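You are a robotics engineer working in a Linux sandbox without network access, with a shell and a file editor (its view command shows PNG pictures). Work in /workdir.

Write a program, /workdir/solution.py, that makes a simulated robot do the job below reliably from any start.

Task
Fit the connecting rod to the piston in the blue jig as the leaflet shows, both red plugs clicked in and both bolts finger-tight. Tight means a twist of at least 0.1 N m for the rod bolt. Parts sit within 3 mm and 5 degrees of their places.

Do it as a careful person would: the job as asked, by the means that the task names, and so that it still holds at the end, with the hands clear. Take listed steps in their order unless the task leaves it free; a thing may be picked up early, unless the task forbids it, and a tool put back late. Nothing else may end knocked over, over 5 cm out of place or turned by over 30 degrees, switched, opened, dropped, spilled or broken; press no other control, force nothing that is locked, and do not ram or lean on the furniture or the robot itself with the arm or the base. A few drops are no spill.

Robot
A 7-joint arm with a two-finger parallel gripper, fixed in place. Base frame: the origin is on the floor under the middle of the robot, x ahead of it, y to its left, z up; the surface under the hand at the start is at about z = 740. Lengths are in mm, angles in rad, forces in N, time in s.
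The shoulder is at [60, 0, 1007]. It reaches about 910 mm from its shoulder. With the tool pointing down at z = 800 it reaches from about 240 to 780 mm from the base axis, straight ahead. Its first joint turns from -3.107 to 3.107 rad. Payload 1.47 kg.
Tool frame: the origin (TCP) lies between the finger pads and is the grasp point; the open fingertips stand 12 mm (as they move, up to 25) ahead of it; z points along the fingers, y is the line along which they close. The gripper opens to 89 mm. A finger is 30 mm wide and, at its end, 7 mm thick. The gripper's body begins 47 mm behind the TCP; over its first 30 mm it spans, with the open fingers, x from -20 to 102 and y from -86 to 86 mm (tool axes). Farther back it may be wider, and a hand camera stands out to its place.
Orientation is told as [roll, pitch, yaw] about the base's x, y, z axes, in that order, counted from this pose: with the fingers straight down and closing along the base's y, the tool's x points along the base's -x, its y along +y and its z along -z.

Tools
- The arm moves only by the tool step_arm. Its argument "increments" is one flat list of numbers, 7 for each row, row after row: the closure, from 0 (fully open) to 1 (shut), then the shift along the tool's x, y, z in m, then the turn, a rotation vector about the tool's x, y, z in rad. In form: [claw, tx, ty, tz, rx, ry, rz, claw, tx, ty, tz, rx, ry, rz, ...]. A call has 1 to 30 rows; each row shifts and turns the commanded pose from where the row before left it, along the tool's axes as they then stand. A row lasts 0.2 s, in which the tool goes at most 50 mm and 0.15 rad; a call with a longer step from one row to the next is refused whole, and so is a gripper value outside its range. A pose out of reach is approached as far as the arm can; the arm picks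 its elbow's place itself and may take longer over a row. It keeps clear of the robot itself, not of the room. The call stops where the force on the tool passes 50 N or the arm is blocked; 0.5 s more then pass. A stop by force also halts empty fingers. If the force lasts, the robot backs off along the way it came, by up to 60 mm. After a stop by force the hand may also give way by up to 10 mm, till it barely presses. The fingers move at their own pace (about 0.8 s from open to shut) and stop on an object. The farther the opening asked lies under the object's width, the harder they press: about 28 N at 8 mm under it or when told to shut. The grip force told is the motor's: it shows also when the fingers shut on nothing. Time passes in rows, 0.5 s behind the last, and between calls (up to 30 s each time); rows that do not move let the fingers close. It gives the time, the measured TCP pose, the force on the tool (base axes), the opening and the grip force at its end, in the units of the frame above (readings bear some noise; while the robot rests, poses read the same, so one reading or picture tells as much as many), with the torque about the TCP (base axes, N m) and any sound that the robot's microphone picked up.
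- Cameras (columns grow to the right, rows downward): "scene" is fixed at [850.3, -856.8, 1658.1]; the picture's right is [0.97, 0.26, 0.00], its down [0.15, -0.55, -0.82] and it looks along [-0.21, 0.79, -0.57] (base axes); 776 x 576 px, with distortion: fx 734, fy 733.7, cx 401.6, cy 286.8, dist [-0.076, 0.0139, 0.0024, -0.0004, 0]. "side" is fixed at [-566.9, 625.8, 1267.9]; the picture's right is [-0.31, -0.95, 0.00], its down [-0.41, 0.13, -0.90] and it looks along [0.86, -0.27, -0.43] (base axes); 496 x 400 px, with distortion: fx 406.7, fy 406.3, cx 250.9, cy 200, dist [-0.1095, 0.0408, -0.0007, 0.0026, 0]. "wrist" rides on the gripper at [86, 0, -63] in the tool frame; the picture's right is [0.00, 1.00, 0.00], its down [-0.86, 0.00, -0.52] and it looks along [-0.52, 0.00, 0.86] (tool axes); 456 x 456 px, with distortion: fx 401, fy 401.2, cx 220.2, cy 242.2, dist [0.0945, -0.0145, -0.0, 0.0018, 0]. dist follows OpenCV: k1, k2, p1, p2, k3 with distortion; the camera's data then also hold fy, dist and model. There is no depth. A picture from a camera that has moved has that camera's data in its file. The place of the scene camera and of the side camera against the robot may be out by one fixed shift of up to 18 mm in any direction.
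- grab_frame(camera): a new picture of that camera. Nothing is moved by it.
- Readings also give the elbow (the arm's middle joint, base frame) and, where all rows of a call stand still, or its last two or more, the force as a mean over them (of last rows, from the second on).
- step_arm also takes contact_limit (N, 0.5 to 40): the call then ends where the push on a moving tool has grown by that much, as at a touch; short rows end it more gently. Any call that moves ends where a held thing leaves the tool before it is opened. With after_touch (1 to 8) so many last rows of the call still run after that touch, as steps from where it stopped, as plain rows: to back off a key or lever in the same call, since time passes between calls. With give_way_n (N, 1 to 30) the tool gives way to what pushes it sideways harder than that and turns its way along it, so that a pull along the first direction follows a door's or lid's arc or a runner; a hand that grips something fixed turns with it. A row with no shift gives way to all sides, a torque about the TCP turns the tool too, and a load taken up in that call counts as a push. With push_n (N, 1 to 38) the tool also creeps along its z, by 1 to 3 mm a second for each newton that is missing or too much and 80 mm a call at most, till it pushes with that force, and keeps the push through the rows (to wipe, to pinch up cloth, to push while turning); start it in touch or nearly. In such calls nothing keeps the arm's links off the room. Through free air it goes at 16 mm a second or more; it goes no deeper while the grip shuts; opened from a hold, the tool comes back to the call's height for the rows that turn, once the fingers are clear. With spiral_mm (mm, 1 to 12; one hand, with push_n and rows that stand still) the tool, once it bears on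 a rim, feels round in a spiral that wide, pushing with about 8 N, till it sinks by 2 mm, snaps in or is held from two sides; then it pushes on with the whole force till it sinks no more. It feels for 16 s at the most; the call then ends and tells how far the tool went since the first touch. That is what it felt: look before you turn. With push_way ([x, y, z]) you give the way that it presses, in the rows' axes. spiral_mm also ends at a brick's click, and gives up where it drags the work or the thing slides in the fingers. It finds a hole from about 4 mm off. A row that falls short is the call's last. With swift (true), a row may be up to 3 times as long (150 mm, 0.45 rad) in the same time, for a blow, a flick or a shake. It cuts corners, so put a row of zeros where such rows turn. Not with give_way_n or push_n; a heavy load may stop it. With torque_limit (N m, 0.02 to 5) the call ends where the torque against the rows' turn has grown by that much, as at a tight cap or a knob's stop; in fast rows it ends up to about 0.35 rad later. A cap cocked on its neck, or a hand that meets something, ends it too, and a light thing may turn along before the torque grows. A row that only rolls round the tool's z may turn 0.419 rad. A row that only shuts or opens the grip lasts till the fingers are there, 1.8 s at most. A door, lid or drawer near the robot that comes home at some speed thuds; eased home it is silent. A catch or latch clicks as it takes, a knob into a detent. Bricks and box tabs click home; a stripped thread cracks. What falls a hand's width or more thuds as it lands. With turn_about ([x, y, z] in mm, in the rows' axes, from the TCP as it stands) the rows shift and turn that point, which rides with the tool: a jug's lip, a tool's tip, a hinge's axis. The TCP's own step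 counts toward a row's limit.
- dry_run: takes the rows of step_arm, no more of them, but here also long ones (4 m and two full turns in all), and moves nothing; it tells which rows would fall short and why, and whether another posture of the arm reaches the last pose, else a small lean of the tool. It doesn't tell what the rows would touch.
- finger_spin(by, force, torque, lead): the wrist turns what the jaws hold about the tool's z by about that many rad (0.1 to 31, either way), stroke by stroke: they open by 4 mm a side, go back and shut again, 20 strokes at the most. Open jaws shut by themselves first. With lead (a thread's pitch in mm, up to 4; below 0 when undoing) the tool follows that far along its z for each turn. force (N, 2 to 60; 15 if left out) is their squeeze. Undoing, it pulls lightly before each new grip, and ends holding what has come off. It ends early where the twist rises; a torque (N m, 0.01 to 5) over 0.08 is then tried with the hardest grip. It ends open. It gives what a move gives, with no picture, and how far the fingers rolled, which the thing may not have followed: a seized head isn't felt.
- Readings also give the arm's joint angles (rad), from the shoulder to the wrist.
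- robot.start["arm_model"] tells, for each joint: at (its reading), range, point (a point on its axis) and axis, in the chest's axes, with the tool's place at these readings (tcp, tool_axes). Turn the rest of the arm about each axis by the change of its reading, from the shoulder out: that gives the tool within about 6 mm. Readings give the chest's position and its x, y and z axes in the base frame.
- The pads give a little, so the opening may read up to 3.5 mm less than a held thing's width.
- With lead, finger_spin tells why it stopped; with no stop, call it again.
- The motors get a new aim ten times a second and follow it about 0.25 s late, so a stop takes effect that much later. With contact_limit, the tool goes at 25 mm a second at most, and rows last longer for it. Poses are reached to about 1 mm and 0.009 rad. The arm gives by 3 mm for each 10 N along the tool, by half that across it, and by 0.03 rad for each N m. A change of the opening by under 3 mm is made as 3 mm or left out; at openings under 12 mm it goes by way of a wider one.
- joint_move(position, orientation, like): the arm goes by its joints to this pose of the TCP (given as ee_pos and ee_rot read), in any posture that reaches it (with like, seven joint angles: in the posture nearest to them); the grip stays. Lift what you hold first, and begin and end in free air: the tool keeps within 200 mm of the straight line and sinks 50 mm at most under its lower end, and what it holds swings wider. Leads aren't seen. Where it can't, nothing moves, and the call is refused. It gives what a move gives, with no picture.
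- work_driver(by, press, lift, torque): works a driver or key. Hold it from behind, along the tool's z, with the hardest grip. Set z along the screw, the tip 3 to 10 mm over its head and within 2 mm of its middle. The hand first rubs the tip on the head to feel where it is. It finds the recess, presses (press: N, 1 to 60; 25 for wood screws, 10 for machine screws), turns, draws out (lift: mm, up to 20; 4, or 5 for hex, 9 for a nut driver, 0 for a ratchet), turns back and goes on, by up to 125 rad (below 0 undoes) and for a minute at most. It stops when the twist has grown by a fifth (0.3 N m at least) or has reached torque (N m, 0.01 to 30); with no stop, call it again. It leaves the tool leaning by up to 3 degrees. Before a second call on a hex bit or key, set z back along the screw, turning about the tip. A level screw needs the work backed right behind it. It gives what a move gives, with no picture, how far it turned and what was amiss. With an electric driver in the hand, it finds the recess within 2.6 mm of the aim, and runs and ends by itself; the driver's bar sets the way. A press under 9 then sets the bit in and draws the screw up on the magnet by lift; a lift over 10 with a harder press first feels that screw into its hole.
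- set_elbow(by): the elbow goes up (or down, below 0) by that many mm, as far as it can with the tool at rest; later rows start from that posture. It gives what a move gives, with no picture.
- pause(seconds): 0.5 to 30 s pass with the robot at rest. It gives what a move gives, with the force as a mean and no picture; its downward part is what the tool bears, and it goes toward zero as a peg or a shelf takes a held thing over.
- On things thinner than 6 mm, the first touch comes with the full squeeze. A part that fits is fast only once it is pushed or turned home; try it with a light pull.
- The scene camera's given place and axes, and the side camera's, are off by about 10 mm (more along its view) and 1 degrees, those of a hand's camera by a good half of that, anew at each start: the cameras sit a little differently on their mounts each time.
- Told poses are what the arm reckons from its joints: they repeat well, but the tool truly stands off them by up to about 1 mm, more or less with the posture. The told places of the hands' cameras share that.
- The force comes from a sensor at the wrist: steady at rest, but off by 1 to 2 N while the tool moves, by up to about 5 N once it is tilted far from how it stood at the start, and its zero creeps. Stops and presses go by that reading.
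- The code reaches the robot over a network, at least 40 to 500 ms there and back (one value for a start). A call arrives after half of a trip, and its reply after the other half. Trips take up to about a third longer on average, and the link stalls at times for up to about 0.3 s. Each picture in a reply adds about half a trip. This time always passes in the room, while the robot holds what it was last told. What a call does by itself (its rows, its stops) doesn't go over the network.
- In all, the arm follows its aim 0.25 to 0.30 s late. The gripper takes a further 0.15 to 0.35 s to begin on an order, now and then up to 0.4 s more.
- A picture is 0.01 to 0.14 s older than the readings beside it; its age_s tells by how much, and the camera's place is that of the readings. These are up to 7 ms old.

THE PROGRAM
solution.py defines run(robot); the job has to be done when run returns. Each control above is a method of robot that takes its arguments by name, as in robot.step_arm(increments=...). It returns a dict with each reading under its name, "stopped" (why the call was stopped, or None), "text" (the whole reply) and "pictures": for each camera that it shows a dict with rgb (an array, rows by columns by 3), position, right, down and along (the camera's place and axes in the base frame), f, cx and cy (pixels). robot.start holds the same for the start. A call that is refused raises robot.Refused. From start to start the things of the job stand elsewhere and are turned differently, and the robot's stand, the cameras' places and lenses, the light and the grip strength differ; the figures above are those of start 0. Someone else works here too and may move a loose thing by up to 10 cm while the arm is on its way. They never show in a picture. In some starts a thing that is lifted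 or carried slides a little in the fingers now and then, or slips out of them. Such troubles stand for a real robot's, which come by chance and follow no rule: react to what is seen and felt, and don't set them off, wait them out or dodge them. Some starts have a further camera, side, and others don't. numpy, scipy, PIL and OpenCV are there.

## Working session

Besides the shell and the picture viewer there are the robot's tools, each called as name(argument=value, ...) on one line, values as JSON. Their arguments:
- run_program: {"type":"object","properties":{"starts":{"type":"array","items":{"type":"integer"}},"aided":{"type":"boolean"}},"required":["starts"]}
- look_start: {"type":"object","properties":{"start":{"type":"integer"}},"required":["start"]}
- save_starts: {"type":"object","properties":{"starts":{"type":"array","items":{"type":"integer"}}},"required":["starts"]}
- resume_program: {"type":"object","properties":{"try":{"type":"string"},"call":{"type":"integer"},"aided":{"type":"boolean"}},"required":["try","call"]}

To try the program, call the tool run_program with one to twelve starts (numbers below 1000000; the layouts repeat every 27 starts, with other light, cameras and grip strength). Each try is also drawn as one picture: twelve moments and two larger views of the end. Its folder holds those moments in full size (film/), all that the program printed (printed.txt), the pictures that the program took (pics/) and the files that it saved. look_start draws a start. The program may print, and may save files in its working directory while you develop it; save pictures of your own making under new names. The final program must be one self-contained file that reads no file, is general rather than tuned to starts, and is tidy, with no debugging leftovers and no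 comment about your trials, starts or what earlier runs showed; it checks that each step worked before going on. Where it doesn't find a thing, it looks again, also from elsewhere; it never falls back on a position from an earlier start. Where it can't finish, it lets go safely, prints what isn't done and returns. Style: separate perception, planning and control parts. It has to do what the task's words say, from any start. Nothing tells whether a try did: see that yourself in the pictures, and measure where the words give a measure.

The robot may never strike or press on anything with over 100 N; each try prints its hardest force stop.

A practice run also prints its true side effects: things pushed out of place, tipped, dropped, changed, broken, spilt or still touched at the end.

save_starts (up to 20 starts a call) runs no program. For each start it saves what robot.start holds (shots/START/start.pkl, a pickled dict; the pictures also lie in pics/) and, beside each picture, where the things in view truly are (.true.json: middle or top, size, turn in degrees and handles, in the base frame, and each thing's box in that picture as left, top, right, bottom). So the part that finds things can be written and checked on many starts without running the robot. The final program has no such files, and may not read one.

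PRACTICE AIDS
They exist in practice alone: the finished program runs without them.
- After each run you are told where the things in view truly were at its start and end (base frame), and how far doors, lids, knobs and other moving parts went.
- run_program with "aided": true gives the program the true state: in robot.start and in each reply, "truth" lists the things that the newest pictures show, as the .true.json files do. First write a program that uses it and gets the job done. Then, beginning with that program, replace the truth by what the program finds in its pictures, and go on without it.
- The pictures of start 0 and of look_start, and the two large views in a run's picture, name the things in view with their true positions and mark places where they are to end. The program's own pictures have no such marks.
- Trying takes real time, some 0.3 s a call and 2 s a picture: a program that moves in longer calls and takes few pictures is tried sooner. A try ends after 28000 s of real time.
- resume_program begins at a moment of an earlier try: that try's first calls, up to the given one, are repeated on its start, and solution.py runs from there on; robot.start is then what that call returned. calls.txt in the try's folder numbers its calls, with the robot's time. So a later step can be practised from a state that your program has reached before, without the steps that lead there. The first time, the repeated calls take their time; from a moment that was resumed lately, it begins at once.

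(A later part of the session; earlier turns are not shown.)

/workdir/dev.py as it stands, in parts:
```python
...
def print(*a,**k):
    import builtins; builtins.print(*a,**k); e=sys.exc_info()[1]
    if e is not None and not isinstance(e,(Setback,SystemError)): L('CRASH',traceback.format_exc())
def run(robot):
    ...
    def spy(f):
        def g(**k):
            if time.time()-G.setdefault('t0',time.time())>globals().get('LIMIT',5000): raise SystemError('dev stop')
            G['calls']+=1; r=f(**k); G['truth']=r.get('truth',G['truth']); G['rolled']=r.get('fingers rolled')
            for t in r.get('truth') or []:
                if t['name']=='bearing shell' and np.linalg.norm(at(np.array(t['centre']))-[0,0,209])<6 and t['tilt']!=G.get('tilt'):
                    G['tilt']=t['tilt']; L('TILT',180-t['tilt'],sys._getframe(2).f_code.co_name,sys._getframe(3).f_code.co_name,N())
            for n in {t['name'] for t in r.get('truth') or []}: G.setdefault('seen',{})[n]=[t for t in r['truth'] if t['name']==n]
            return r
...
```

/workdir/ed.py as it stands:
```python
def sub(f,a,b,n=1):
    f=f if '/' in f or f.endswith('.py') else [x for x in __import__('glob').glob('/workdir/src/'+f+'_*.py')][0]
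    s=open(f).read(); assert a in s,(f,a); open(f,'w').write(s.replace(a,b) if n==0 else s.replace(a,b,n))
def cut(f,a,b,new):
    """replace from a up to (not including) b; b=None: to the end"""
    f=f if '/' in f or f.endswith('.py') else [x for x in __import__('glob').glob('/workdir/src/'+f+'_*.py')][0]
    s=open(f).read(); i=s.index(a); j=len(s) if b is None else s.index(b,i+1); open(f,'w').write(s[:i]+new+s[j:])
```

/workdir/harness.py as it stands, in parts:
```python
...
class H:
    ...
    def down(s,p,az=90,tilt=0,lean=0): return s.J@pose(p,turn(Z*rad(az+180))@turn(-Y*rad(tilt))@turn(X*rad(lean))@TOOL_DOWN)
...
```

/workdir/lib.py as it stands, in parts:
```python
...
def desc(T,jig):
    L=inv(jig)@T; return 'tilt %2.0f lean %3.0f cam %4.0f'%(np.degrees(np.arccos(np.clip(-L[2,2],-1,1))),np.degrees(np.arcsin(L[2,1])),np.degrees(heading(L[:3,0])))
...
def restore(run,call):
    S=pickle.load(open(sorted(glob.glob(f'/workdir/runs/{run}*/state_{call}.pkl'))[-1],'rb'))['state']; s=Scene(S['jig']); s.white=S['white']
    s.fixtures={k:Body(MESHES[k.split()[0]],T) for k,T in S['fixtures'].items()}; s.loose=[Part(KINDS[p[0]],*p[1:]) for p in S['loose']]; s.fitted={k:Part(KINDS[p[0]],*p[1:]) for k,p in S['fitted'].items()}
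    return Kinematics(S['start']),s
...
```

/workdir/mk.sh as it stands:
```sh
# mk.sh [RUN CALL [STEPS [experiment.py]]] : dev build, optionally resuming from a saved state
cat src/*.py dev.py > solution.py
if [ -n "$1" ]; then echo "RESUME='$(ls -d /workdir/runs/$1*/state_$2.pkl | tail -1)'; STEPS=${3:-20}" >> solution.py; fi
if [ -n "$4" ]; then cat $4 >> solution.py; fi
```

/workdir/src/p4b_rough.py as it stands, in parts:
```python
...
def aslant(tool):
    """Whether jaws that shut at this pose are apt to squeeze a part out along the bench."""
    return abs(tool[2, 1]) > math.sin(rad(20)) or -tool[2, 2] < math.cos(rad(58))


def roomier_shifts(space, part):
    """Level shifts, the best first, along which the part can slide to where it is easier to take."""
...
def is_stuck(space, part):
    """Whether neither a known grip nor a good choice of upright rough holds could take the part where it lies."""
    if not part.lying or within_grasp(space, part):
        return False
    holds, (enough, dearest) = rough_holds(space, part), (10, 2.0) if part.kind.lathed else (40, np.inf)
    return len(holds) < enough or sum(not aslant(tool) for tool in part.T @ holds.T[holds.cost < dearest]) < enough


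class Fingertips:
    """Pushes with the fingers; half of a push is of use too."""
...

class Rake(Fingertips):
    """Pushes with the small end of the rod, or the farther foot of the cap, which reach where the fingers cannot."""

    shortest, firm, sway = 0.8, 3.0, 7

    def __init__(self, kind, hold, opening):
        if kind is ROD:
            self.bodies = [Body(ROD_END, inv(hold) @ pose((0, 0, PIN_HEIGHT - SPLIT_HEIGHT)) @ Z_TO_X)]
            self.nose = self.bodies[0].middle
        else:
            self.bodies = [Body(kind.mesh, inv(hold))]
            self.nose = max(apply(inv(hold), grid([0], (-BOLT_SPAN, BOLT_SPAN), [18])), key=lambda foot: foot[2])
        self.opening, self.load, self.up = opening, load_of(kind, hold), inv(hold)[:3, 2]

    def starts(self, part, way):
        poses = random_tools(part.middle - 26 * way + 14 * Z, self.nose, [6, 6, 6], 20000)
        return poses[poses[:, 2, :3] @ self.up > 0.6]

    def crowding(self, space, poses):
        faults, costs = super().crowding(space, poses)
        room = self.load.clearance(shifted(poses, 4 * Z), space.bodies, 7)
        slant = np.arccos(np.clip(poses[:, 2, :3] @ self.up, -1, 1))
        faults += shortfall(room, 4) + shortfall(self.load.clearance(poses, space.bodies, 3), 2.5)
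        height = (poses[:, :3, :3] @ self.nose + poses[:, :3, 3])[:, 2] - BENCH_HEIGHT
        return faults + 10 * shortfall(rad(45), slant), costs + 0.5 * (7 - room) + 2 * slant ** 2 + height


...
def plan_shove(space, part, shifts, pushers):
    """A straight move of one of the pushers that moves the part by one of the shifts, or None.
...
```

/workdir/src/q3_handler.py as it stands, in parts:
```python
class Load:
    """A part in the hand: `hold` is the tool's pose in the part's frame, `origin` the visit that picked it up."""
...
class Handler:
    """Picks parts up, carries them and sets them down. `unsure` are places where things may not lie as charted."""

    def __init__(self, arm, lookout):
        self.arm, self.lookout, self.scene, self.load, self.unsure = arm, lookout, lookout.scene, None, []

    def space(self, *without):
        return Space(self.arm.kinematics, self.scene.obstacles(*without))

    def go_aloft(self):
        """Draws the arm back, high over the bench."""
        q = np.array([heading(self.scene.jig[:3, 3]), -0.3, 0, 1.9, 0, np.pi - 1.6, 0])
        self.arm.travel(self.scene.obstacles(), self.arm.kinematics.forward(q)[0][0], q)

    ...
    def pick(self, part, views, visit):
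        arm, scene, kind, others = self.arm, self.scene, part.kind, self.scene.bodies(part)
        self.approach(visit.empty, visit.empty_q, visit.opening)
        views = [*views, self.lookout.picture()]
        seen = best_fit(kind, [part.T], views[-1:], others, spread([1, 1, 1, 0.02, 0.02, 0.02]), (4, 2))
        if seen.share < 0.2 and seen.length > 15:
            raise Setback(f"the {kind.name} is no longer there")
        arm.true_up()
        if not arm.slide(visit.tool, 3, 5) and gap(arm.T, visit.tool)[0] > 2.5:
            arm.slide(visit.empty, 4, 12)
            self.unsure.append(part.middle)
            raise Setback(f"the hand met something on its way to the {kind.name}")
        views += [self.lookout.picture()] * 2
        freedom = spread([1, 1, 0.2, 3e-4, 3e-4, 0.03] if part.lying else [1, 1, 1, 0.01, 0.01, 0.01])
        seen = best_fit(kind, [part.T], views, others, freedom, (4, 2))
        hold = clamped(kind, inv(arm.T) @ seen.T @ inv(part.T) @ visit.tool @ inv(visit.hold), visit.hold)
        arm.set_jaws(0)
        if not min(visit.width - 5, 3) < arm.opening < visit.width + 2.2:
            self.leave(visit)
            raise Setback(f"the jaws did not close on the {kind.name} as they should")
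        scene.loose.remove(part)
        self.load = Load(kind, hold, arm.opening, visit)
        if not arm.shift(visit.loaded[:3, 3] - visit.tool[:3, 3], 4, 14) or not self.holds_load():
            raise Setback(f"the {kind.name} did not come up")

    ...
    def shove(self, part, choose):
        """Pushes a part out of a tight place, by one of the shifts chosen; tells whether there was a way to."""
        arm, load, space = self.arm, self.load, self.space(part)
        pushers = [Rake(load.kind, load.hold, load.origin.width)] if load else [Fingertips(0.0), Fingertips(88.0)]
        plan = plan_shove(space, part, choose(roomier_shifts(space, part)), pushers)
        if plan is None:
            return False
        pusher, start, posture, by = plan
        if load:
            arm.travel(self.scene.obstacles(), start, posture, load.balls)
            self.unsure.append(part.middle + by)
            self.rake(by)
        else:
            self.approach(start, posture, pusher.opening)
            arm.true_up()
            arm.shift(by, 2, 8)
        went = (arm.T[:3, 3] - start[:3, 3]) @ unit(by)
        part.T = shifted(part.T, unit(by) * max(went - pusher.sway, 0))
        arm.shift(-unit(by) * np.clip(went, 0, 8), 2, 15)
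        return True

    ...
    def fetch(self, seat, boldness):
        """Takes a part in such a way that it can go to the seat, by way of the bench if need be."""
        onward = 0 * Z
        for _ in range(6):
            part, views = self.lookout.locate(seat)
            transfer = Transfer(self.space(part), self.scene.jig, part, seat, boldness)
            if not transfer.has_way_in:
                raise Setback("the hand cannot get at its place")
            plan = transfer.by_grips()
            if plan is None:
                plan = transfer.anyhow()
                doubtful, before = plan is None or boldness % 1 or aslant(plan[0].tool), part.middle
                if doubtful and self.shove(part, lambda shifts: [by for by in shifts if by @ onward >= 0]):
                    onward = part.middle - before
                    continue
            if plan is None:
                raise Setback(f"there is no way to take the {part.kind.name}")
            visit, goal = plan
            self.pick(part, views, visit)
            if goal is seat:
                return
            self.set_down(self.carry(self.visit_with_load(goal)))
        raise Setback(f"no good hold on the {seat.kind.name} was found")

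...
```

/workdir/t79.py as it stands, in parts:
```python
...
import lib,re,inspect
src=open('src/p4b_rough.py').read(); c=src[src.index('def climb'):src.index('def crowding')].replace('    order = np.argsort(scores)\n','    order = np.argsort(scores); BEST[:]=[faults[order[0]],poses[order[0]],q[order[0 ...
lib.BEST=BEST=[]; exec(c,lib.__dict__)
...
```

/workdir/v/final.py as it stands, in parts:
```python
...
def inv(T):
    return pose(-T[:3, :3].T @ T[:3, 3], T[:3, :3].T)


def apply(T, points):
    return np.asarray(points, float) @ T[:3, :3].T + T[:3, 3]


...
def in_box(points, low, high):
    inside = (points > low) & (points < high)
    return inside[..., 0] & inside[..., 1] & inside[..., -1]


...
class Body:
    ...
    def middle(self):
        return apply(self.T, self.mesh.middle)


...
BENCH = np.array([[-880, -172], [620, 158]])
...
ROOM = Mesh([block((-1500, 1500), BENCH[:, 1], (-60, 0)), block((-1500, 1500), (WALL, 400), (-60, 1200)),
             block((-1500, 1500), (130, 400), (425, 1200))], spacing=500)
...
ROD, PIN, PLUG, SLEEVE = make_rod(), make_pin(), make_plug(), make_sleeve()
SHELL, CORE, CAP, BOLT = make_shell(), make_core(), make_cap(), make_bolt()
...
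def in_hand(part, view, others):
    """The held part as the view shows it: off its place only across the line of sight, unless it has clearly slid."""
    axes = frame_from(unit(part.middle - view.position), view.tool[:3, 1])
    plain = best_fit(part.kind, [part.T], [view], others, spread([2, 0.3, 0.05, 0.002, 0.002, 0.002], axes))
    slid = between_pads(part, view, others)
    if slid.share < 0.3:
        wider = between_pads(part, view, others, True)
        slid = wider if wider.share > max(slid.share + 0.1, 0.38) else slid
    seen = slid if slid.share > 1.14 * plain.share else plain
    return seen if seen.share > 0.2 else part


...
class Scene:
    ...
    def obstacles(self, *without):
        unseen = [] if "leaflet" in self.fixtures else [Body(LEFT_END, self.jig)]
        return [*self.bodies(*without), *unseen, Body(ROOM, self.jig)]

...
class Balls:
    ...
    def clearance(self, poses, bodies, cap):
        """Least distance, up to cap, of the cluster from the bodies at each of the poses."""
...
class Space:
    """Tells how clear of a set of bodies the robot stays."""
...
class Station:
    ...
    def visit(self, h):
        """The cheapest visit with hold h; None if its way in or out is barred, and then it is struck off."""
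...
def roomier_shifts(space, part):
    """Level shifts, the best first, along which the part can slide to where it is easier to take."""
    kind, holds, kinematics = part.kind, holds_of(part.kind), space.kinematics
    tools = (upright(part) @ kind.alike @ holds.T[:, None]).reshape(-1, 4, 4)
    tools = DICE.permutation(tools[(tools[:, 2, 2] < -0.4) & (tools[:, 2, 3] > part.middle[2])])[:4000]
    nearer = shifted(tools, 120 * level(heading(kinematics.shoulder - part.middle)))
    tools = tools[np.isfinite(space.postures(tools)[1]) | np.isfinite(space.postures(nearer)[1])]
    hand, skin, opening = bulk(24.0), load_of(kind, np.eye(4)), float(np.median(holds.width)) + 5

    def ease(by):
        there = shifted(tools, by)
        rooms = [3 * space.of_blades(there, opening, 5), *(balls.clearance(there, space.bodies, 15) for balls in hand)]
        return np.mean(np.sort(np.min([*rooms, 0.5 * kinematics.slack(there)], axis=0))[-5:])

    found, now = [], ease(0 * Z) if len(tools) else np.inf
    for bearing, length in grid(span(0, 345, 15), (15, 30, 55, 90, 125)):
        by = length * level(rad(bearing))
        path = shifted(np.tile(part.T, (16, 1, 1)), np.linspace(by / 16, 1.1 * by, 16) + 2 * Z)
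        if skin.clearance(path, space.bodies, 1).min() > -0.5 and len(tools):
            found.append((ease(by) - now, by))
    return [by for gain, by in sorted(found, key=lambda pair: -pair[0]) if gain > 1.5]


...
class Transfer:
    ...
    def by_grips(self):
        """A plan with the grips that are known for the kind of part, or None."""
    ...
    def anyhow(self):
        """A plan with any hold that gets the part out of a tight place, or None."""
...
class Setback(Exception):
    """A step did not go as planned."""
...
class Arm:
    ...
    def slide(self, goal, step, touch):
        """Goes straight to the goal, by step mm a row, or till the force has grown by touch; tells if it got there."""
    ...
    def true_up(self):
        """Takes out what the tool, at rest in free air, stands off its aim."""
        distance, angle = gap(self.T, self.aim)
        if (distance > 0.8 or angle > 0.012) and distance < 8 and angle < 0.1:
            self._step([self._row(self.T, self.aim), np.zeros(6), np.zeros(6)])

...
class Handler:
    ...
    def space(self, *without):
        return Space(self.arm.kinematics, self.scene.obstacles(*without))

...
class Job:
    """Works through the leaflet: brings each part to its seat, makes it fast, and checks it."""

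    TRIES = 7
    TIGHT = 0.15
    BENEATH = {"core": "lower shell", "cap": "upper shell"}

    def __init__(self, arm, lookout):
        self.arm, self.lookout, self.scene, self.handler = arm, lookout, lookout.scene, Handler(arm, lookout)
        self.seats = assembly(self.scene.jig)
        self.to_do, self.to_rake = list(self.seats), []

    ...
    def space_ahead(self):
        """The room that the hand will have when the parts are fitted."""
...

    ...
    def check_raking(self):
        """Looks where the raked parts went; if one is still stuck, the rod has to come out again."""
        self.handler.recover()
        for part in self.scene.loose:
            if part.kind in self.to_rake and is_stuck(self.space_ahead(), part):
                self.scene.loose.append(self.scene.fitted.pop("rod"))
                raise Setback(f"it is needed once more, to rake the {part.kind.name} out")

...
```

```bash
cd /workdir; export OMP_NUM_THREADS=1 OPENBLAS_NUM_THREADS=1; cat > e1.py <<'E'
from ed import *
P='src/p4b_rough.py'
def s(a,b):
    t=open(P).read(); assert t.count(a)==1,a; open(P,'w').write(t.replace(a,b))
s('''class Rake(Fingertips):''','''FINGERTIPS = [Fingertips(0.0), Fingertips(88.0)]


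class Rake(Fingertips):''')
t=open(P).read().rstrip('\n')+'''


def needs_rake(space, part):
    """Whether a part is stuck, and is either apt to roll away from the fingertips or beyond their reach."""
    return is_stuck(space, part) and (
        part.kind.lathed or plan_shove(space, part, roomier_shifts(space, part), FINGERTIPS) is None)


'''; open(P,'w').write(t)
sub('q3',"if load else [Fingertips(0.0), Fingertips(88.0)]","if load else FINGERTIPS")
sub('q4',"if part.kind in self.to_rake and is_stuck(self.space_ahead(), part):","if part.kind in self.to_rake and needs_rake(self.space_ahead(), part):")
sub('q4',"TRIES = 7","TRIES = 10")
sub('d5',"    if slid.share < 0.3:\n","    if slid.share < (0.5 if part.kind in (ROD, CAP) else 0.3):\n")
sub('q3','''    """Picks parts up, carries them and sets them down. `unsure` are places where things may not lie as charted."""
''','''    """Picks parts up, carries them and sets them down.

    `unsure` are places where things may not lie as charted; `misses` counts the picks in a row that took nothing.
    """
''')
sub('q3','''        self.arm, self.lookout, self.scene, self.load, self.unsure = arm, lookout, lookout.scene, None, []
''','''        self.arm, self.lookout, self.scene = arm, lookout, lookout.scene
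        self.load, self.unsure, self.misses = None, [], 0
''')
sub('q3','''        arm.true_up()
        if not arm.slide(visit.tool, 3, 5)''','''        arm.true_up()
        self.misses += 1
        if not arm.slide(visit.tool, 3, 5)''')
sub('q3','''        self.load = Load(kind, hold, arm.opening, visit)
''','''        self.load, self.misses = Load(kind, hold, arm.opening, visit), 0
''')
cut('q3','''            plan = transfer.by_grips()''','''            if plan is None:
                raise Setback(f"there is no way''','''            plan, before = transfer.by_grips(), part.middle
            doubtful = self.misses > 1 and part.middle[2] < self.scene.jig[2, 3] + 40
            if plan is None:
                plan = transfer.anyhow()
                doubtful = plan is None or boldness % 1 or aslant(plan[0].tool)
            if doubtful and self.shove(part, lambda shifts: [by for by in shifts if by @ onward >= 0]):
                onward, self.misses = part.middle - before, 0
                continue
''')
E
python e1.py; sed -n '/def fetch/,/def recover/p' src/q3_handler.py; grep -n "TROUBLES =" src/*.py; cat > t85.py <<'E'
from lib import *
kin,s=restore('074_start159',int(sys.argv[1])); J=s.jig; Ji=inv(J)
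part=[p for p in s.loose if p.kind is ROD][0] if sys.argv[1]=='484' else min(s.loose,key=lambda p:np.linalg.norm(apply(Ji,p.middle)-[-126,143,8]))
sp=Space(kin,s.obstacles(part)); t=time.time(); sh=roomier_shifts(sp,part); print([(b@J[:3,:2]).round().tolist() for b in sh],time.time()-t)
r=plan_shove(sp,part,sh,FINGERTIPS); print(r and (r[0].opening,desc(r[1],J),(r[3]@J[:3,:2]).round()),time.time()-t)
E
(python t85.py 484 > v/o1.txt 2>&1 &  python t85.py 175 > v/o2.txt 2>&1; wait); cat v/o1.txt v/o2.txt | cut -c1-400
```

```text
    def fetch(self, seat, boldness):
        """Takes a part in such a way that it can go to the seat, by way of the bench if need be."""
        onward = 0 * Z
        for _ in range(6):
            part, views = self.lookout.locate(seat)
            transfer = Transfer(self.space(part), self.scene.jig, part, seat, boldness)
            if not transfer.has_way_in:
                raise Setback("the hand cannot get at its place")
            plan = transfer.by_grips()
            if plan is None:
                plan = transfer.anyhow()
                doubtful, before = plan is None or boldness % 1 or aslant(plan[0].tool), part.middle
                if doubtful and self.shove(part, lambda shifts: [by for by in shifts if by @ onward >= 0]):
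                    onward = part.middle - before
                    continue
            if plan is None:
                raise Setback(f"there is no way to take the {part.kind.name}")
            visit, goal = plan
            self.pick(part, views, visit)
            if goal is seat:
                return
            self.set_down(self.carry(self.visit_with_load(goal)))
        raise Setback(f"no good hold on the {seat.kind.name} was found")

    def recover(self):
src/q1_arm.py:9:TROUBLES = (Setback, ArithmeticError, LookupError, ValueError)
[[-4.0, -14.0], [0.0, -55.0], [0.0, -90.0], [0.0, -125.0], [0.0, -30.0], [8.0, -29.0], [0.0, -15.0]] 0.46654200553894043
(0.0, 'tilt 54 lean -25 cam   20', array([ -5., -17.])) 6.12809681892395
[[28.0, -48.0], [4.0, -14.0], [0.0, -15.0], [-4.0, -14.0]] 1.6456027030944824
(88.0, 'tilt 21 lean -11 cam -119', array([ 20., -35.])) 25.888651132583618
Traceback (most recent call last):
  File "/workdir/e1.py", line 22, in <module>
    sub('d5',"    if slid.share < 0.3:\n","    if slid.share < (0.5 if part.kind in (ROD, CAP) else 0.3):\n")
    ~~~^^^^^^^^^^^^^^^^^^^^^^^^^^^^^^^^^^^^^^^^^^^^^^^^^^^^^^^^^^^^^^^^^^^^^^^^^^^^^^^^^^^^^^^^^^^^^^^^^^^^^^
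  File "/workdir/ed.py", line 3, in sub
    s=open(f).read(); assert a in s,(f,a); open(f,'w').write(s.replace(a,b) if n==0 else s.replace(a,b,n))
                             ^^^^^^
AssertionError: ('/workdir/src/d5_parts.py', '    if slid.share < 0.3:\n')
```

```bash
cd /workdir; export OMP_NUM_THREADS=1 OPENBLAS_NUM_THREADS=1; grep -ln "def in_hand" src/*; cat > e1.py <<'E'
from ed import *
P='src/p4b_rough.py'
def s(a,b):
    t=open(P).read(); assert t.count(a)==1,a; open(P,'w').write(t.replace(a,b))
sub('d6',"    if slid.share < 0.3:\n","    if slid.share < (0.5 if part.kind in (ROD, CAP) else 0.3):\n")
s("""        if skin.clearance(path, space.bodies, 1).min() > -0.5 and len(tools):
""","""        on_bench = in_box(apply(inv(room.T), part.middle + by)[:2], BENCH[0] + 45, BENCH[1] + [-45, 10])
        if on_bench and skin.clearance(path, space.bodies, 1).min() > -0.5 and len(tools):
""")
s("""    found, now = [], ease(0 * Z) if len(tools) else np.inf
""","""    found, now = [], ease(0 * Z) if len(tools) else np.inf
    room = next(body for body in space.bodies if body.mesh is ROOM)
""")
E
python e1.py; diff -r old/src_074 src; (python t85.py 484 > v/o1.txt 2>&1 &  python t85.py 175 > v/o2.txt 2>&1; wait); cat v/o1.txt v/o2.txt | cut -c1-400; cat src/*.py > v/final.py; python chk.py v/final.py; awk 'length>120{print FILENAME": "FNR}' src/*.py; sh mk.sh; rm -rf old/src_075; cp -r src old/src_075
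```

```text
src/d6_scene.py
diff -r old/src_074/d6_scene.py src/d6_scene.py
25c25
<     if slid.share < 0.3:
---
>     if slid.share < (0.5 if part.kind in (ROD, CAP) else 0.3):
diff -r old/src_074/p4b_rough.py src/p4b_rough.py
136a137
>     room = next(body for body in space.bodies if body.mesh is ROOM)
140c141,142
<         if skin.clearance(path, space.bodies, 1).min() > -0.5 and len(tools):
---
>         on_bench = in_box(apply(inv(room.T), part.middle + by)[:2], BENCH[0] + 45, BENCH[1] + [-45, 10])
>         if on_bench and skin.clearance(path, space.bodies, 1).min() > -0.5 and len(tools):
172a175,177
> FINGERTIPS = [Fingertips(0.0), Fingertips(88.0)]
> 
> 
246a252,257
> 
> 
> def needs_rake(space, part):
>     """Whether a part is stuck, and is either apt to roll away from the fingertips or beyond their reach."""
>     return is_stuck(space, part) and (
>         part.kind.lathed or plan_shove(space, part, roomier_shifts(space, part), FINGERTIPS) is None)
diff -r old/src_074/q3_handler.py src/q3_handler.py
156c156
<         pushers = [Rake(load.kind, load.hold, load.origin.width)] if load else [Fingertips(0.0), Fingertips(88.0)]
---
>         pushers = [Rake(load.kind, load.hold, load.origin.width)] if load else FINGERTIPS
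diff -r old/src_074/q4_job.py src/q4_job.py
4c4
<     TRIES = 7
---
>     TRIES = 10
90c90
<             if part.kind in self.to_rake and is_stuck(self.space_ahead(), part):
---
>             if part.kind in self.to_rake and needs_rake(self.space_ahead(), part):
[[-4.0, -14.0], [0.0, -30.0], [8.0, -29.0], [0.0, -15.0]] 0.5561432838439941
(0.0, 'tilt 54 lean -25 cam   20', array([ -5., -17.])) 8.094000101089478
[[28.0, -48.0], [4.0, -14.0], [0.0, -15.0], [-4.0, -14.0]] 2.121617078781128
(88.0, 'tilt 21 lean -11 cam -119', array([ 20., -35.])) 27.89942479133606
used once: ['__getitem__', '__len__']
dups []
```

```bash
cd /workdir; sed -i "s/globals().get('LIMIT',5000)/globals().get('LIMIT',3000)/" dev.py; sh mk.sh
free -m
```

```text
               total        used        free      shared  buff/cache   available
Mem:            3984         343        3393          13         497        3641
Swap:              0           0           0
```

run_program(starts=[180,181,186,161,162])

```text
start 180: the program ran to its end; ended at 2453 s after 1164 calls; force stops 0; side effects: none; picture: runs/075_start180/film.png
truly, at the start (base frame, mm): connecting rod middle [402.0, 508.0, 831.0], turned -39.0 degrees; rod bearing cap middle [635.0, 239.0, 757.0], turned -102.0 degrees; bare piston middle [266.0, 563.0, 790.0], turned -45.0 degrees; gudgeon pin middle [159.0, 472.0, 753.0], turned -12.0 degrees; bearing shell middle [476.0, 307.0, 756.0], turned -26.0 degrees; bearing shell middle [563.0, 310.0, 753.0], turned -27.0 degrees; yellow transit core middle [619.0, 385.0, 768.0], turned 159.0 degrees; dowel sleeve middle [352.0, 638.0, 748.0], turned 166.0 degrees; dowel sleeve middle [105.0, 807.0, 756.0], turned -125.0 degrees; red pin plug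 middle [111.0, 703.0, 767.0], turned 130.0 degrees; red pin plug middle [391.0, 312.0, 767.0], turned 128.0 degrees; rod bolt middle [35.0, 757.0, 751.0], turned -125.0 degrees; rod bolt middle [84.0, 670.0, 755.0], turned 26.0 degrees
truly, at the end (base frame, mm): connecting rod middle [266.0, 563.0, 859.0], turned -46.0 degrees; rod bearing cap middle [266.0, 562.0, 953.0], turned -46.0 degrees; bare piston middle [266.0, 562.0, 790.0], turned -45.0 degrees; gudgeon pin middle [266.0, 562.0, 801.0], turned 135.0 degrees; bearing shell middle [265.0, 564.0, 923.0], turned -46.0 degrees; bearing shell middle [266.0, 563.0, 949.0], turned -46.0 degrees; yellow transit core middle [266.0, 563.0, 935.0], turned 134.0 degrees; dowel sleeve middle [292.0, 588.0, 937.0], turned -45.0 degrees; red pin plug middle [240.0, 588.0, 801.0], turned -135.0 degrees; red pin plug middle [292.0, 536.0, 801.0], turned 45.0 degrees; rod bolt middle [292.0, 588.0, 947.0], turned 126.0 degrees; rod bolt middle [240.0, 537.0, 952.0], turned -45.0 degrees; orange rod stand middle [408.0, 516.0, 816.0], turned -39.0 degrees; wide parts board middle [122.0, 719.0, 759.0], turned -43.0 degrees; narrow parts board middle [457.0, 373.0, 753.0], turned -45.0 degrees
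rod: it is needed once more, to rake the sleeve out
rod: it is needed once more, to rake the sleeve out
rod: it is needed once more, to rake the sleeve out
front sleeve: the sleeve is no longer there
core: it does not go in
dev stop

start 181: the program ran to its end; ended at 1886 s after 710 calls; force stops 0; side effects: none; picture: runs/075_start181/film.png
truly, at the start (base frame, mm): connecting rod middle [510.0, -426.0, 831.0], turned -81.0 degrees; rod bearing cap middle [366.0, -676.0, 757.0], turned 158.0 degrees; bare piston middle [486.0, -290.0, 790.0], turned -90.0 degrees; gudgeon pin middle [590.0, -260.0, 753.0], turned 84.0 degrees; bearing shell middle [365.0, -364.0, 753.0], turned -71.0 degrees; bearing shell middle [492.0, -690.0, 753.0], turned -82.0 degrees; yellow transit core middle [612.0, -569.0, 756.0], turned 122.0 degrees; dowel sleeve middle [637.0, -247.0, 748.0], turned -155.0 degrees; dowel sleeve middle [496.0, -197.0, 746.0], turned 2.0 degrees; red pin plug middle [455.0, -104.0, 767.0], turned 95.0 degrees; red pin plug middle [375.0, -549.0, 767.0], turned 81.0 degrees; rod bolt middle [388.0, -166.0, 755.0], turned -65.0 degrees; rod bolt middle [394.0, -261.0, 754.0], turned 113.0 degrees; orange rod stand middle [520.0, -425.0, 816.0], turned -81.0 degrees; wide parts board middle [474.0, -97.0, 759.0], turned -78.0 degrees
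truly, at the end (base frame, mm): connecting rod middle [486.0, -290.0, 859.0], turned -91.0 degrees; rod bearing cap middle [366.0, -676.0, 757.0], turned 158.0 degrees; bare piston middle [486.0, -290.0, 790.0], turned -91.0 degrees; gudgeon pin middle [486.0, -290.0, 801.0], turned 89.0 degrees; bearing shell middle [365.0, -364.0, 753.0], turned -71.0 degrees; bearing shell middle [430.0, -641.0, 753.0], turned -35.0 degrees; yellow transit core middle [612.0, -569.0, 756.0], turned 122.0 degrees; dowel sleeve middle [643.0, -124.0, 748.0], turned -159.0 degrees; dowel sleeve middle [496.0, -197.0, 746.0], turned 2.0 degrees; red pin plug middle [486.0, -253.0, 801.0], turned -1.0 degrees; red pin plug middle [486.0, -327.0, 801.0], turned -1.0 degrees; rod bolt middle [388.0, -166.0, 755.0], turned -64.0 degrees; rod bolt middle [394.0, -261.0, 754.0], turned 113.0 degrees; wide parts board middle [474.0, -97.0, 759.0], turned -78.0 degrees; orange rod stand middle [520.0, -425.0, 816.0], turned -81.0 degrees; rod leaflet middle [533.0, 250.0, 873.0], turned -90.0 degrees
rod: it is needed once more, to rake the pin out
rear sleeve: the jaws did not close on the sleeve as they should
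rear sleeve: the jaws did not close on the sleeve as they should
rear sleeve: the jaws did not close on the sleeve as they should
dev stop

start 186: the program ran to its end; ended at 1739 s after 836 calls; force stops 0; side effects: none; picture: runs/075_start186/film.png
truly, at the start (base frame, mm): connecting rod middle [645.0, 33.0, 831.0], turned -38.0 degrees; rod bearing cap middle [769.0, -184.0, 757.0], turned -58.0 degrees; bare piston middle [549.0, 139.0, 790.0], turned -45.0 degrees; gudgeon pin middle [602.0, 260.0, 753.0], turned -91.0 degrees; bearing shell middle [842.0, -213.0, 753.0], turned -145.0 degrees; bearing shell middle [915.0, -66.0, 753.0], turned -36.0 degrees; yellow transit core middle [530.0, -8.0, 768.0], turned -118.0 degrees; dowel sleeve middle [488.0, 226.0, 748.0], turned -85.0 degrees; dowel sleeve middle [392.0, 70.0, 748.0], turned 133.0 degrees; red pin plug middle [371.0, 261.0, 767.0], turned 125.0 degrees; red pin plug middle [662.0, -148.0, 767.0], turned 131.0 degrees; rod bolt middle [571.0, 324.0, 747.0], turned 32.0 degrees; rod bolt middle [537.0, 243.0, 747.0], turned 125.0 degrees; orange rod stand middle [651.0, 41.0, 816.0], turned -38.0 degrees
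truly, at the end (base frame, mm): connecting rod middle [548.0, 138.0, 859.0], turned -46.0 degrees; rod bearing cap middle [549.0, 139.0, 953.0], turned -46.0 degrees; bare piston middle [549.0, 138.0, 790.0], turned -46.0 degrees; gudgeon pin middle [548.0, 139.0, 801.0], turned 134.0 degrees; bearing shell middle [549.0, 138.0, 923.0], turned 134.0 degrees; yellow transit core middle [549.0, 137.0, 935.0], turned -46.0 degrees; dowel sleeve middle [523.0, 113.0, 937.0], turned 165.0 degrees; red pin plug middle [523.0, 165.0, 801.0], turned 44.0 degrees; red pin plug middle [574.0, 112.0, 801.0], turned 44.0 degrees; rod bolt middle [522.0, 113.0, 947.0], turned -34.0 degrees; rod bolt middle [575.0, 164.0, 947.0], turned -141.0 degrees; orange rod stand middle [651.0, 41.0, 816.0], turned -38.0 degrees; wide parts board middle [384.0, 277.0, 759.0], turned -48.0 degrees
All parts are fitted.

start 161: the program ran to its end; ended at 1761 s after 877 calls; force stops 0; side effects: none; picture: runs/075_start161/film.png
truly, at the start (base frame, mm): connecting rod middle [372.0, 375.0, 831.0], turned -47.0 degrees; rod bearing cap middle [523.0, 99.0, 757.0], turned 162.0 degrees; bare piston middle [266.0, 492.0, 790.0], turned -45.0 degrees; gudgeon pin middle [122.0, 430.0, 754.0], turned 135.0 degrees; bearing shell middle [359.0, 583.0, 753.0], turned -173.0 degrees; bearing shell middle [549.0, 217.0, 753.0], turned -52.0 degrees; yellow transit core middle [467.0, 471.0, 768.0], turned 52.0 degrees; dowel sleeve middle [121.0, 527.0, 756.0], turned 16.0 degrees; dowel sleeve middle [99.0, 690.0, 756.0], turned 102.0 degrees; red pin plug middle [120.0, 632.0, 767.0], turned 130.0 degrees; red pin plug middle [391.0, 225.0, 767.0], turned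 124.0 degrees; rod bolt middle [329.0, 628.0, 747.0], turned 36.0 degrees; rod bolt middle [49.0, 571.0, 755.0], turned 107.0 degrees; orange rod stand middle [379.0, 382.0, 816.0], turned -47.0 degrees; narrow parts board middle [461.0, 281.0, 753.0], turned -49.0 degrees
truly, at the end (base frame, mm): connecting rod middle [266.0, 492.0, 859.0], turned -46.0 degrees; rod bearing cap middle [266.0, 492.0, 953.0], turned -46.0 degrees; bare piston middle [266.0, 492.0, 790.0], turned -45.0 degrees; gudgeon pin middle [266.0, 492.0, 801.0], turned 135.0 degrees; bearing shell middle [265.0, 493.0, 949.0], turned -46.0 degrees; yellow transit core middle [265.0, 493.0, 935.0], turned -46.0 degrees; red pin plug middle [240.0, 518.0, 801.0], turned -134.0 degrees; red pin plug middle [292.0, 466.0, 801.0], turned 45.0 degrees; rod bolt middle [292.0, 518.0, 947.0], turned -5.0 degrees; rod bolt middle [240.0, 467.0, 947.0], turned -173.0 degrees; orange rod stand middle [379.0, 382.0, 816.0], turned -47.0 degrees; narrow parts board middle [461.0, 281.0, 753.0], turned -49.0 degrees
pin: the pin did not come up
upper shell: the shell did not come up
All parts are fitted.

start 162: the program ran to its end; ended at 1498 s after 763 calls; force stops 0; side effects: none; picture: runs/075_start162/film.png
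truly, at the start (base frame, mm): connecting rod middle [624.0, 129.0, 831.0], turned -37.0 degrees; rod bearing cap middle [850.0, -18.0, 757.0], turned -44.0 degrees; bare piston middle [549.0, 280.0, 790.0], turned -45.0 degrees; gudgeon pin middle [391.0, 497.0, 762.0], turned 11.0 degrees; bearing shell middle [726.0, 236.0, 753.0], turned 52.0 degrees; bearing shell middle [899.0, 68.0, 753.0], turned -49.0 degrees; yellow transit core middle [778.0, -103.0, 768.0], turned -125.0 degrees; dowel sleeve middle [595.0, 412.0, 748.0], turned -42.0 degrees; dowel sleeve middle [535.0, 406.0, 748.0], turned -166.0 degrees; red pin plug middle [385.0, 402.0, 767.0], turned 128.0 degrees; red pin plug middle [666.0, 12.0, 767.0], turned 127.0 degrees; rod bolt middle [261.0, 396.0, 752.0], turned 126.0 degrees
truly, at the end (base frame, mm): connecting rod middle [548.0, 280.0, 859.0], turned -45.0 degrees; rod bearing cap middle [548.0, 280.0, 953.0], turned -45.0 degrees; bare piston middle [549.0, 280.0, 790.0], turned -45.0 degrees; gudgeon pin middle [549.0, 280.0, 801.0], turned -45.0 degrees; yellow transit core middle [548.0, 280.0, 935.0], turned -44.0 degrees; red pin plug middle [523.0, 306.0, 801.0], turned -132.0 degrees; red pin plug middle [575.0, 254.0, 801.0], turned 45.0 degrees; rod bolt middle [574.0, 306.0, 947.0], turned 99.0 degrees; rod bolt middle [523.0, 254.0, 947.0], turned 173.0 degrees; orange rod stand middle [630.0, 137.0, 816.0], turned -37.0 degrees
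cap: the cap cannot be brought to its place as it is held
All parts are fitted.
```

```bash
cd /workdir; for r in 180 181; do echo "#### $r"; grep "==\|SHOVE\|!!!\|ROUGH\|confirm True sleeve\|PECK\|CLAMP\|ROLL\|^end\|thud" runs/075_start$r/log.txt | cut -c1-190; done; tail -qn1 runs/075_start{186,161,162}/log.txt
```

```text
#### 180
== rod 0.0 [c92 p24] clock 140 real 302 cpu 100
  SHOVE? stuck False bolt [-196.4  -62.    16. ] lying 0.54 16s
  SHOVE? stuck True sleeve [  7.4 113.3   8. ] lying 0.47 25s
  SHOVE sleeve [  7.4 113.3   8. ] lying 0.47 ('[ 71.8 110.6 148.5] tilt 19 lean 14 cam -69', 24.0, array([-50.,  -0.])) 47s
  !!! not firm (np.float64(4.521812053534915), np.float64(0.03992316952757826)) [c121 p30]
      confirm True sleeve [  7.5 113.3   8. ] lying 0.42 by 0.1 mm 0.0 deg [c167 p40]
  SHOVE? stuck True sleeve [  7.5 113.3   8. ] lying 0.42 21s
  !!! it is needed once more, to rake the sleeve out [c167 p40]
== rod 0.5 [c167 p40] clock 371 real 729 cpu 244
  SHOVE? stuck False bolt [-196.4  -62.    16. ] lying 0.54 15s
  SHOVE? stuck True sleeve [  7.5 113.3   8. ] lying 0.42 20s
  SHOVE sleeve [  7.5 113.3   8. ] lying 0.42 ('[ 74.5  96.4 146.6] tilt 17 lean 13 cam -67', 24.0, array([-34.,  -0.])) 72s
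      confirm True sleeve [-18.  109.3   8. ] lying 0.43 by 4.1 mm 0.0 deg [c248 p58]
  SHOVE? stuck True sleeve [-18.  109.3   8. ] lying 0.43 20s
  !!! it is needed once more, to rake the sleeve out [c248 p58]
== rod 1.0 [c248 p58] clock 602 real 1083 cpu 393
  SHOVE? stuck False bolt [-196.9  -62.7   15.9] lying 0.56 15s
  SHOVE? stuck True sleeve [-18.  109.3   8. ] lying 0.43 20s
  SHOVE sleeve [-18.  109.3   8. ] lying 0.43 ('[ 55.3  90.5 141.1] tilt 21 lean 1 cam 165', 24.0, array([-22.,  12.])) 128s
  !!! not firm (np.float64(3.4494817100982145), np.float64(0.017584960006053345)) [c277 p64]
      confirm True sleeve [-17.5 109.2   8. ] lying 0.40 by 0.5 mm 0.0 deg [c329 p75]
  SHOVE? stuck True sleeve [-17.5 109.2   8. ] lying 0.40 15s
  !!! it is needed once more, to rake the sleeve out [c329 p75]
== rod 1.5 [c329 p75] clock 845 real 1506 cpu 602
  SHOVE? stuck False bolt [-196.9  -62.7   15.9] lying 0.56 12s
  SHOVE? stuck True sleeve [-17.5 109.2   8. ] lying 0.40 15s
  SHOVE sleeve [-17.5 109.2   8. ] lying 0.40 ('[ 54.2  89.8 139.9] tilt 20 lean 2 cam 167', 24.0, array([-22.,  12.])) 103s
    confirm True sleeve [-31.8 114.3   8. ] lying 0.42 by 2.8 mm 0.0 deg [c408 p91]
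== pin 0.0 [c408 p91] clock 1086 real 1851 cpu 754
== right plug 0.0 [c453 p98] clock 1194 real 1925 cpu 759
== left plug 0.0 [c484 p103] clock 1247 real 1966 cpu 761
  ROUGH ('[-207.9  -15.8   44.5] tilt 1 lean -1 cam 90', 'w 48.0 op 52', 'STAGE [423.  -66.8  16.5]') 14s
== rear sleeve 0.0 [c564 p120] clock 1403 real 2101 cpu 796
  confirm True sleeve [-31.5 114.4   8. ] lying 0.44 by 0.3 mm 0.0 deg [c571 p122]
== front sleeve 0.0 [c605 p128] clock 1488 real 2165 cpu 801
  confirm True sleeve [-286.4   58.7   15.7] lying 0.61 by 0.2 mm 0.0 deg [c615 p130]
  !!! the sleeve is no longer there [c619 p131]
== front sleeve 0.5 [c619 p131] clock 1512 real 2180 cpu 803
  confirm True sleeve [-244.4  -14.3   15.6] lying 0.59 by 0.4 mm 0.0 deg [c659 p141]
  confirm True sleeve [-244.7  -14.4   15.7] lying 0.60 by 0.3 mm 0.0 deg [c666 p143]
== lower shell 0.0 [c693 p149] clock 1632 real 2277 cpu 823
  ROLL 7.7 shift -1.6  0s [c727 p156]
  CLAMP lower shell [c737 p157]
  ROLL 7.1 shift 0.1  0s [c744 p159]
  ROLL -0.8 shift 0.1  0s [c757 p162]
== core 0.0 [c757 p162] clock 1737 real 2355 cpu 830
  PECK False [0. 0. 0.] [ -1.8   0.9 223.3] F[2.4 0.7 0.3] op 31.9 the force on the tool changed by as much as w [c798 p167]
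  PECK False [0. 0. 0.] [ -2.4   0.  223.3] F[3.  0.9 0.7] op 31.9 the force on the tool changed by as much as w [c819 p169]
  PECK True [-2.8 -0.  -0. ] [ -3.   -0.5 232.9] F[0.1 3.3 1.8] op 31.9  [c841 p171]
  !!! it does not go in [c843 p171]
== lower shell 0.0 [c851 p171] clock 1895 real 2525 cpu 832
  ROLL 7.4 shift -0.3  0s [c858 p173]
  ROLL -2.0 shift -0.9  0s [c872 p176]
  ROLL 0.2 shift -0.6  0s [c884 p179]
== core 0.5 [c884 p179] clock 1943 real 2560 cpu 833
  CLAMP core [c950 p192]
== upper shell 0.0 [c950 p192] clock 2055 real 2633 cpu 836
== cap 0.0 [c983 p199] clock 2110 real 2678 cpu 838
  CLAMP core [c1038 p209]
== rear bolt 0.0 [c1038 p209] clock 2207 real 2759 cpu 840
== front bolt 0.0 [c1112 p220] clock 2345 real 2920 cpu 843
  ROUGH ('[-208.8  -56.6   32. ] tilt 0 lean 0 cam 40', 'w 52.0 op 56', 'STAGE [451.6 -71.4   8.2]') 13s
end [c1164 p230] clock 2453 real 3005 cpu 859
#### 181
== rod 0.0 [c88 p24] clock 141 real 299 cpu 98
  SHOVE? stuck True pin [-29.1 104.1  13.7] lying 0.50 26s
  SHOVE? stuck True shell [400.1   5.2  -0.2] lying 0.68 11s
  SHOVE? stuck True sleeve [-42.9 150.5   8. ] lying 0.53 19s
  SHOVE pin [-29.1 104.1  13.7] lying 0.50 ('[-40.5 102.  130.9] tilt 32 lean -4 cam -159', 24.0, array([-62.,   0.])) 23s
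  SHOVE shell [400.1   5.2  -0.2] lying 0.68 ('[389.   -5.9 134.3] tilt 29 lean -1 cam 51', 24.0, array([-69., -69.])) 11s
  !!! the arm was stopped on its way (stopped in row 4: the force on the tool changed by as much as was asked) [c121 p31]
  SHOVE sleeve [-42.9 150.5   8. ] lying 0.53 ('[-42.3 106.5 143.4] tilt 20 lean 17 cam 177', 24.0, array([-62.,   0.])) 92s
      confirm True sleeve [-93.1  10.6   6.1] lying 0.46 by 0.7 mm 0.8 deg [c224 p57]
      confirm True sleeve [-96.2 159.3   8.1] lying 0.37 by 9.0 mm 0.0 deg [c224 p57]
  SHOVE? stuck True pin [-29.9 104.9  13.8] lying 0.50 25s
  !!! it is needed once more, to rake the pin out [c224 p57]
== rod 0.5 [c224 p57] clock 503 real 980 cpu 354
  SHOVE? stuck True pin [-29.9 104.9  13.8] lying 0.50 23s
  SHOVE? stuck True shell [400.2   5.2  -0.2] lying 0.63 11s
  SHOVE? stuck True sleeve [-96.2 159.3   8.1] lying 0.37 19s
  SHOVE pin [-29.9 104.9  13.8] lying 0.50 ('[-51.2  98.6 121.8] tilt 39 lean 0 cam 7', 24.0, array([-62.,   0.])) 22s
  SHOVE shell [400.2   5.2  -0.2] lying 0.63 ('[378.8 -10.9 127.4] tilt 35 lean 0 cam 47', 24.0, array([-69., -69.])) 11s
  SHOVE sleeve [-96.2 159.3   8.1] lying 0.37 None 119s
      confirm True sleeve [-93.4   9.6   6. ] lying 0.48 by 1.0 mm 1.6 deg [c367 p92]
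      confirm True sleeve [-96.4 158.    8.1] lying 0.37 by 1.4 mm 0.0 deg [c367 p92]
== pin 0.0 [c367 p92] clock 886 real 1628 cpu 607
== right plug 0.0 [c412 p98] clock 996 real 1705 cpu 612
== left plug 0.0 [c441 p103] clock 1054 real 1746 cpu 614
== rear sleeve 0.0 [c471 p108] clock 1115 real 1786 cpu 616
  confirm True sleeve [-96.5 158.    8.1] lying 0.35 by 0.1 mm 0.0 deg [c480 p110]
  ROUGH ('[-96.8 137.8  31.4] tilt 22 lean 0 cam -90', 'w 16.0 op 20', 'STAGE [140. -97.   8.]') 15s
  !!! the jaws did not close on the sleeve as they should [c494 p112]
== rear sleeve 0.5 [c494 p112] clock 1179 real 1834 cpu 633
  confirm True sleeve [-96.7 158.2   8.1] lying 0.44 by 0.3 mm 0.0 deg [c503 p114]
  SHOVE? stuck True sleeve [-96.7 158.2   8.1] lying 0.44 15s
  SHOVE sleeve [-96.7 158.2   8.1] lying 0.44 None 81s
  confirm True sleeve [-96.7 158.1   8. ] lying 0.34 by 0.2 mm 0.0 deg [c539 p120]
  ROUGH ('[-96.8 137.8  31.4] tilt 22 lean 0 cam -90', 'w 16.0 op 20', 'STAGE [140. -97.   8.]') 18s
  SHOVE sleeve [-96.7 158.1   8. ] lying 0.34 None 184s
  !!! the jaws did not close on the sleeve as they should [c552 p122]
== rear sleeve 1.0 [c552 p122] clock 1370 real 2282 cpu 957
  confirm True sleeve [-96.8 158.    8.1] lying 0.42 by 0.1 mm 0.0 deg [c561 p124]
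  ROUGH ('[-96.6 137.9  31.4] tilt 22 lean 0 cam -90', 'w 16.0 op 20', 'STAGE [140. -97.   8.]') 15s
  !!! the jaws did not close on the sleeve as they should [c574 p126]
== rear sleeve 1.5 [c574 p126] clock 1432 real 2328 cpu 974
  confirm True sleeve [-97.5 158.1   8.1] lying 0.42 by 0.7 mm 0.0 deg [c583 p128]
  SHOVE? stuck True sleeve [-97.5 158.1   8.1] lying 0.42 14s
  SHOVE sleeve [-97.5 158.1   8.1] lying 0.42 None 93s
  confirm True sleeve [-97.3 158.1   8.1] lying 0.37 by 0.2 mm 0.0 deg [c619 p134]
  ROUGH ('[-97.2 137.8  31.4] tilt 22 lean -0 cam -90', 'w 16.0 op 20', 'STAGE [140. -97.   8.]') 13s
  SHOVE sleeve [-97.3 158.1   8.1] lying 0.37 ('[-81.4 139.6  30.9] tilt 22 lean -2 cam -86', 0.0, array([-45., -12.])) 143s
      confirm True sleeve [-93.2   9.8   6.1] lying 0.46 by 0.3 mm 1.4 deg [c659 p142]
  confirm True sleeve [-137.3  155.     8.1] lying 0.53 by 0.7 mm 0.0 deg [c667 p144]
  ROUGH ('[-137.3  138.    31.1] tilt 22 lean -0 cam -90', 'w 16.0 op 20', 'STAGE [140. -97.   8.]') 13s
  SHOVE sleeve [-137.3  155.     8.1] lying 0.53 ('[-118.9  138.3   30.7] tilt 22 lean -0 cam -80', 0.0, array([-19.,  -5.])) 44s
  confirm True sleeve [-152.6  154.7    8.1] lying 0.57 by 4.6 mm 0.0 deg [c684 p146]
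  ROUGH ('[-151.9  137.6   31.1] tilt 22 lean 0 cam -89', 'w 16.0 op 20', 'STAGE [140. -97.   8.]') 13s
  SHOVE sleeve [-152.6  154.7    8.1] lying 0.57 ('[-133.3  139.9   31. ] tilt 24 lean 11 cam -95', 0.0, array([-19.,  -5.])) 18s
  confirm True sleeve [-166.6  156.2    8.1] lying 0.53 by 6.7 mm 0.1 deg [c709 p148]
  ROUGH ('[-166.5  137.3   31.5] tilt 22 lean -0 cam -88', 'w 16.0 op 20', 'STAGE [140. -97.   8.]') 13s
  SHOVE sleeve [-166.6  156.2    8.1] lying 0.53 ('[-149.9  139.5   30.8] tilt 22 lean 1 cam -86', 0.0, array([-51., -14.])) 15s
end [c710 p148] clock 1886 real 3014 cpu 1400
end [c836 p161] clock 1739 real 1877 cpu 400
end [c877 p185] clock 1761 real 1912 cpu 443
end [c763 p146] clock 1498 real 1494 cpu 180
```

```bash
cd /workdir
cat src/*.py > solution.py; python chk.py solution.py; python -c "import ast;ast.parse(open('solution.py').read())"; grep -n "open(\|pickle\|truth\|#" solution.py | head -30; head -30 solution.py
```

```text
used once: ['__getitem__', '__len__']
dups []
20:# ======================================================================================
21:# Geometry
22:# ======================================================================================
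291:# ======================================================================================
292:# The things of the job
293:# ======================================================================================
296:SPLIT_HEIGHT = 196.1      # of the rod's split face, when the rod hangs in the jig
297:STAND_HEIGHT = 168.0      # of the same face in the orange stand
542:# ======================================================================================
543:# Perception
544:# ======================================================================================
1275:# ======================================================================================
1276:# Planning
1277:# ======================================================================================
2324:# ======================================================================================
2325:# Control
2326:# ======================================================================================
"""Fits the connecting rod to the piston in the blue jig, step by step as the leaflet shows.

Lengths are in mm, angles in rad, poses are 4 x 4 matrices in the base frame.
The jig frame has its origin on the bench under the piston, x to the right along the
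gudgeon pin, y towards the wall and z up.
"""
import collections
import contextlib
import copy
import functools
import itertools
import math

import cv2
import numpy as np
from scipy.optimize import least_squares
from scipy.sparse import csgraph
from scipy.spatial.transform import Rotation

# ======================================================================================
# Geometry
# ======================================================================================

X, Y, Z = np.eye(3)
TOOL_DOWN = np.diag([-1.0, 1.0, -1.0])
DICE = np.random.default_rng(0)
rad = np.radians


def unit(v):
```

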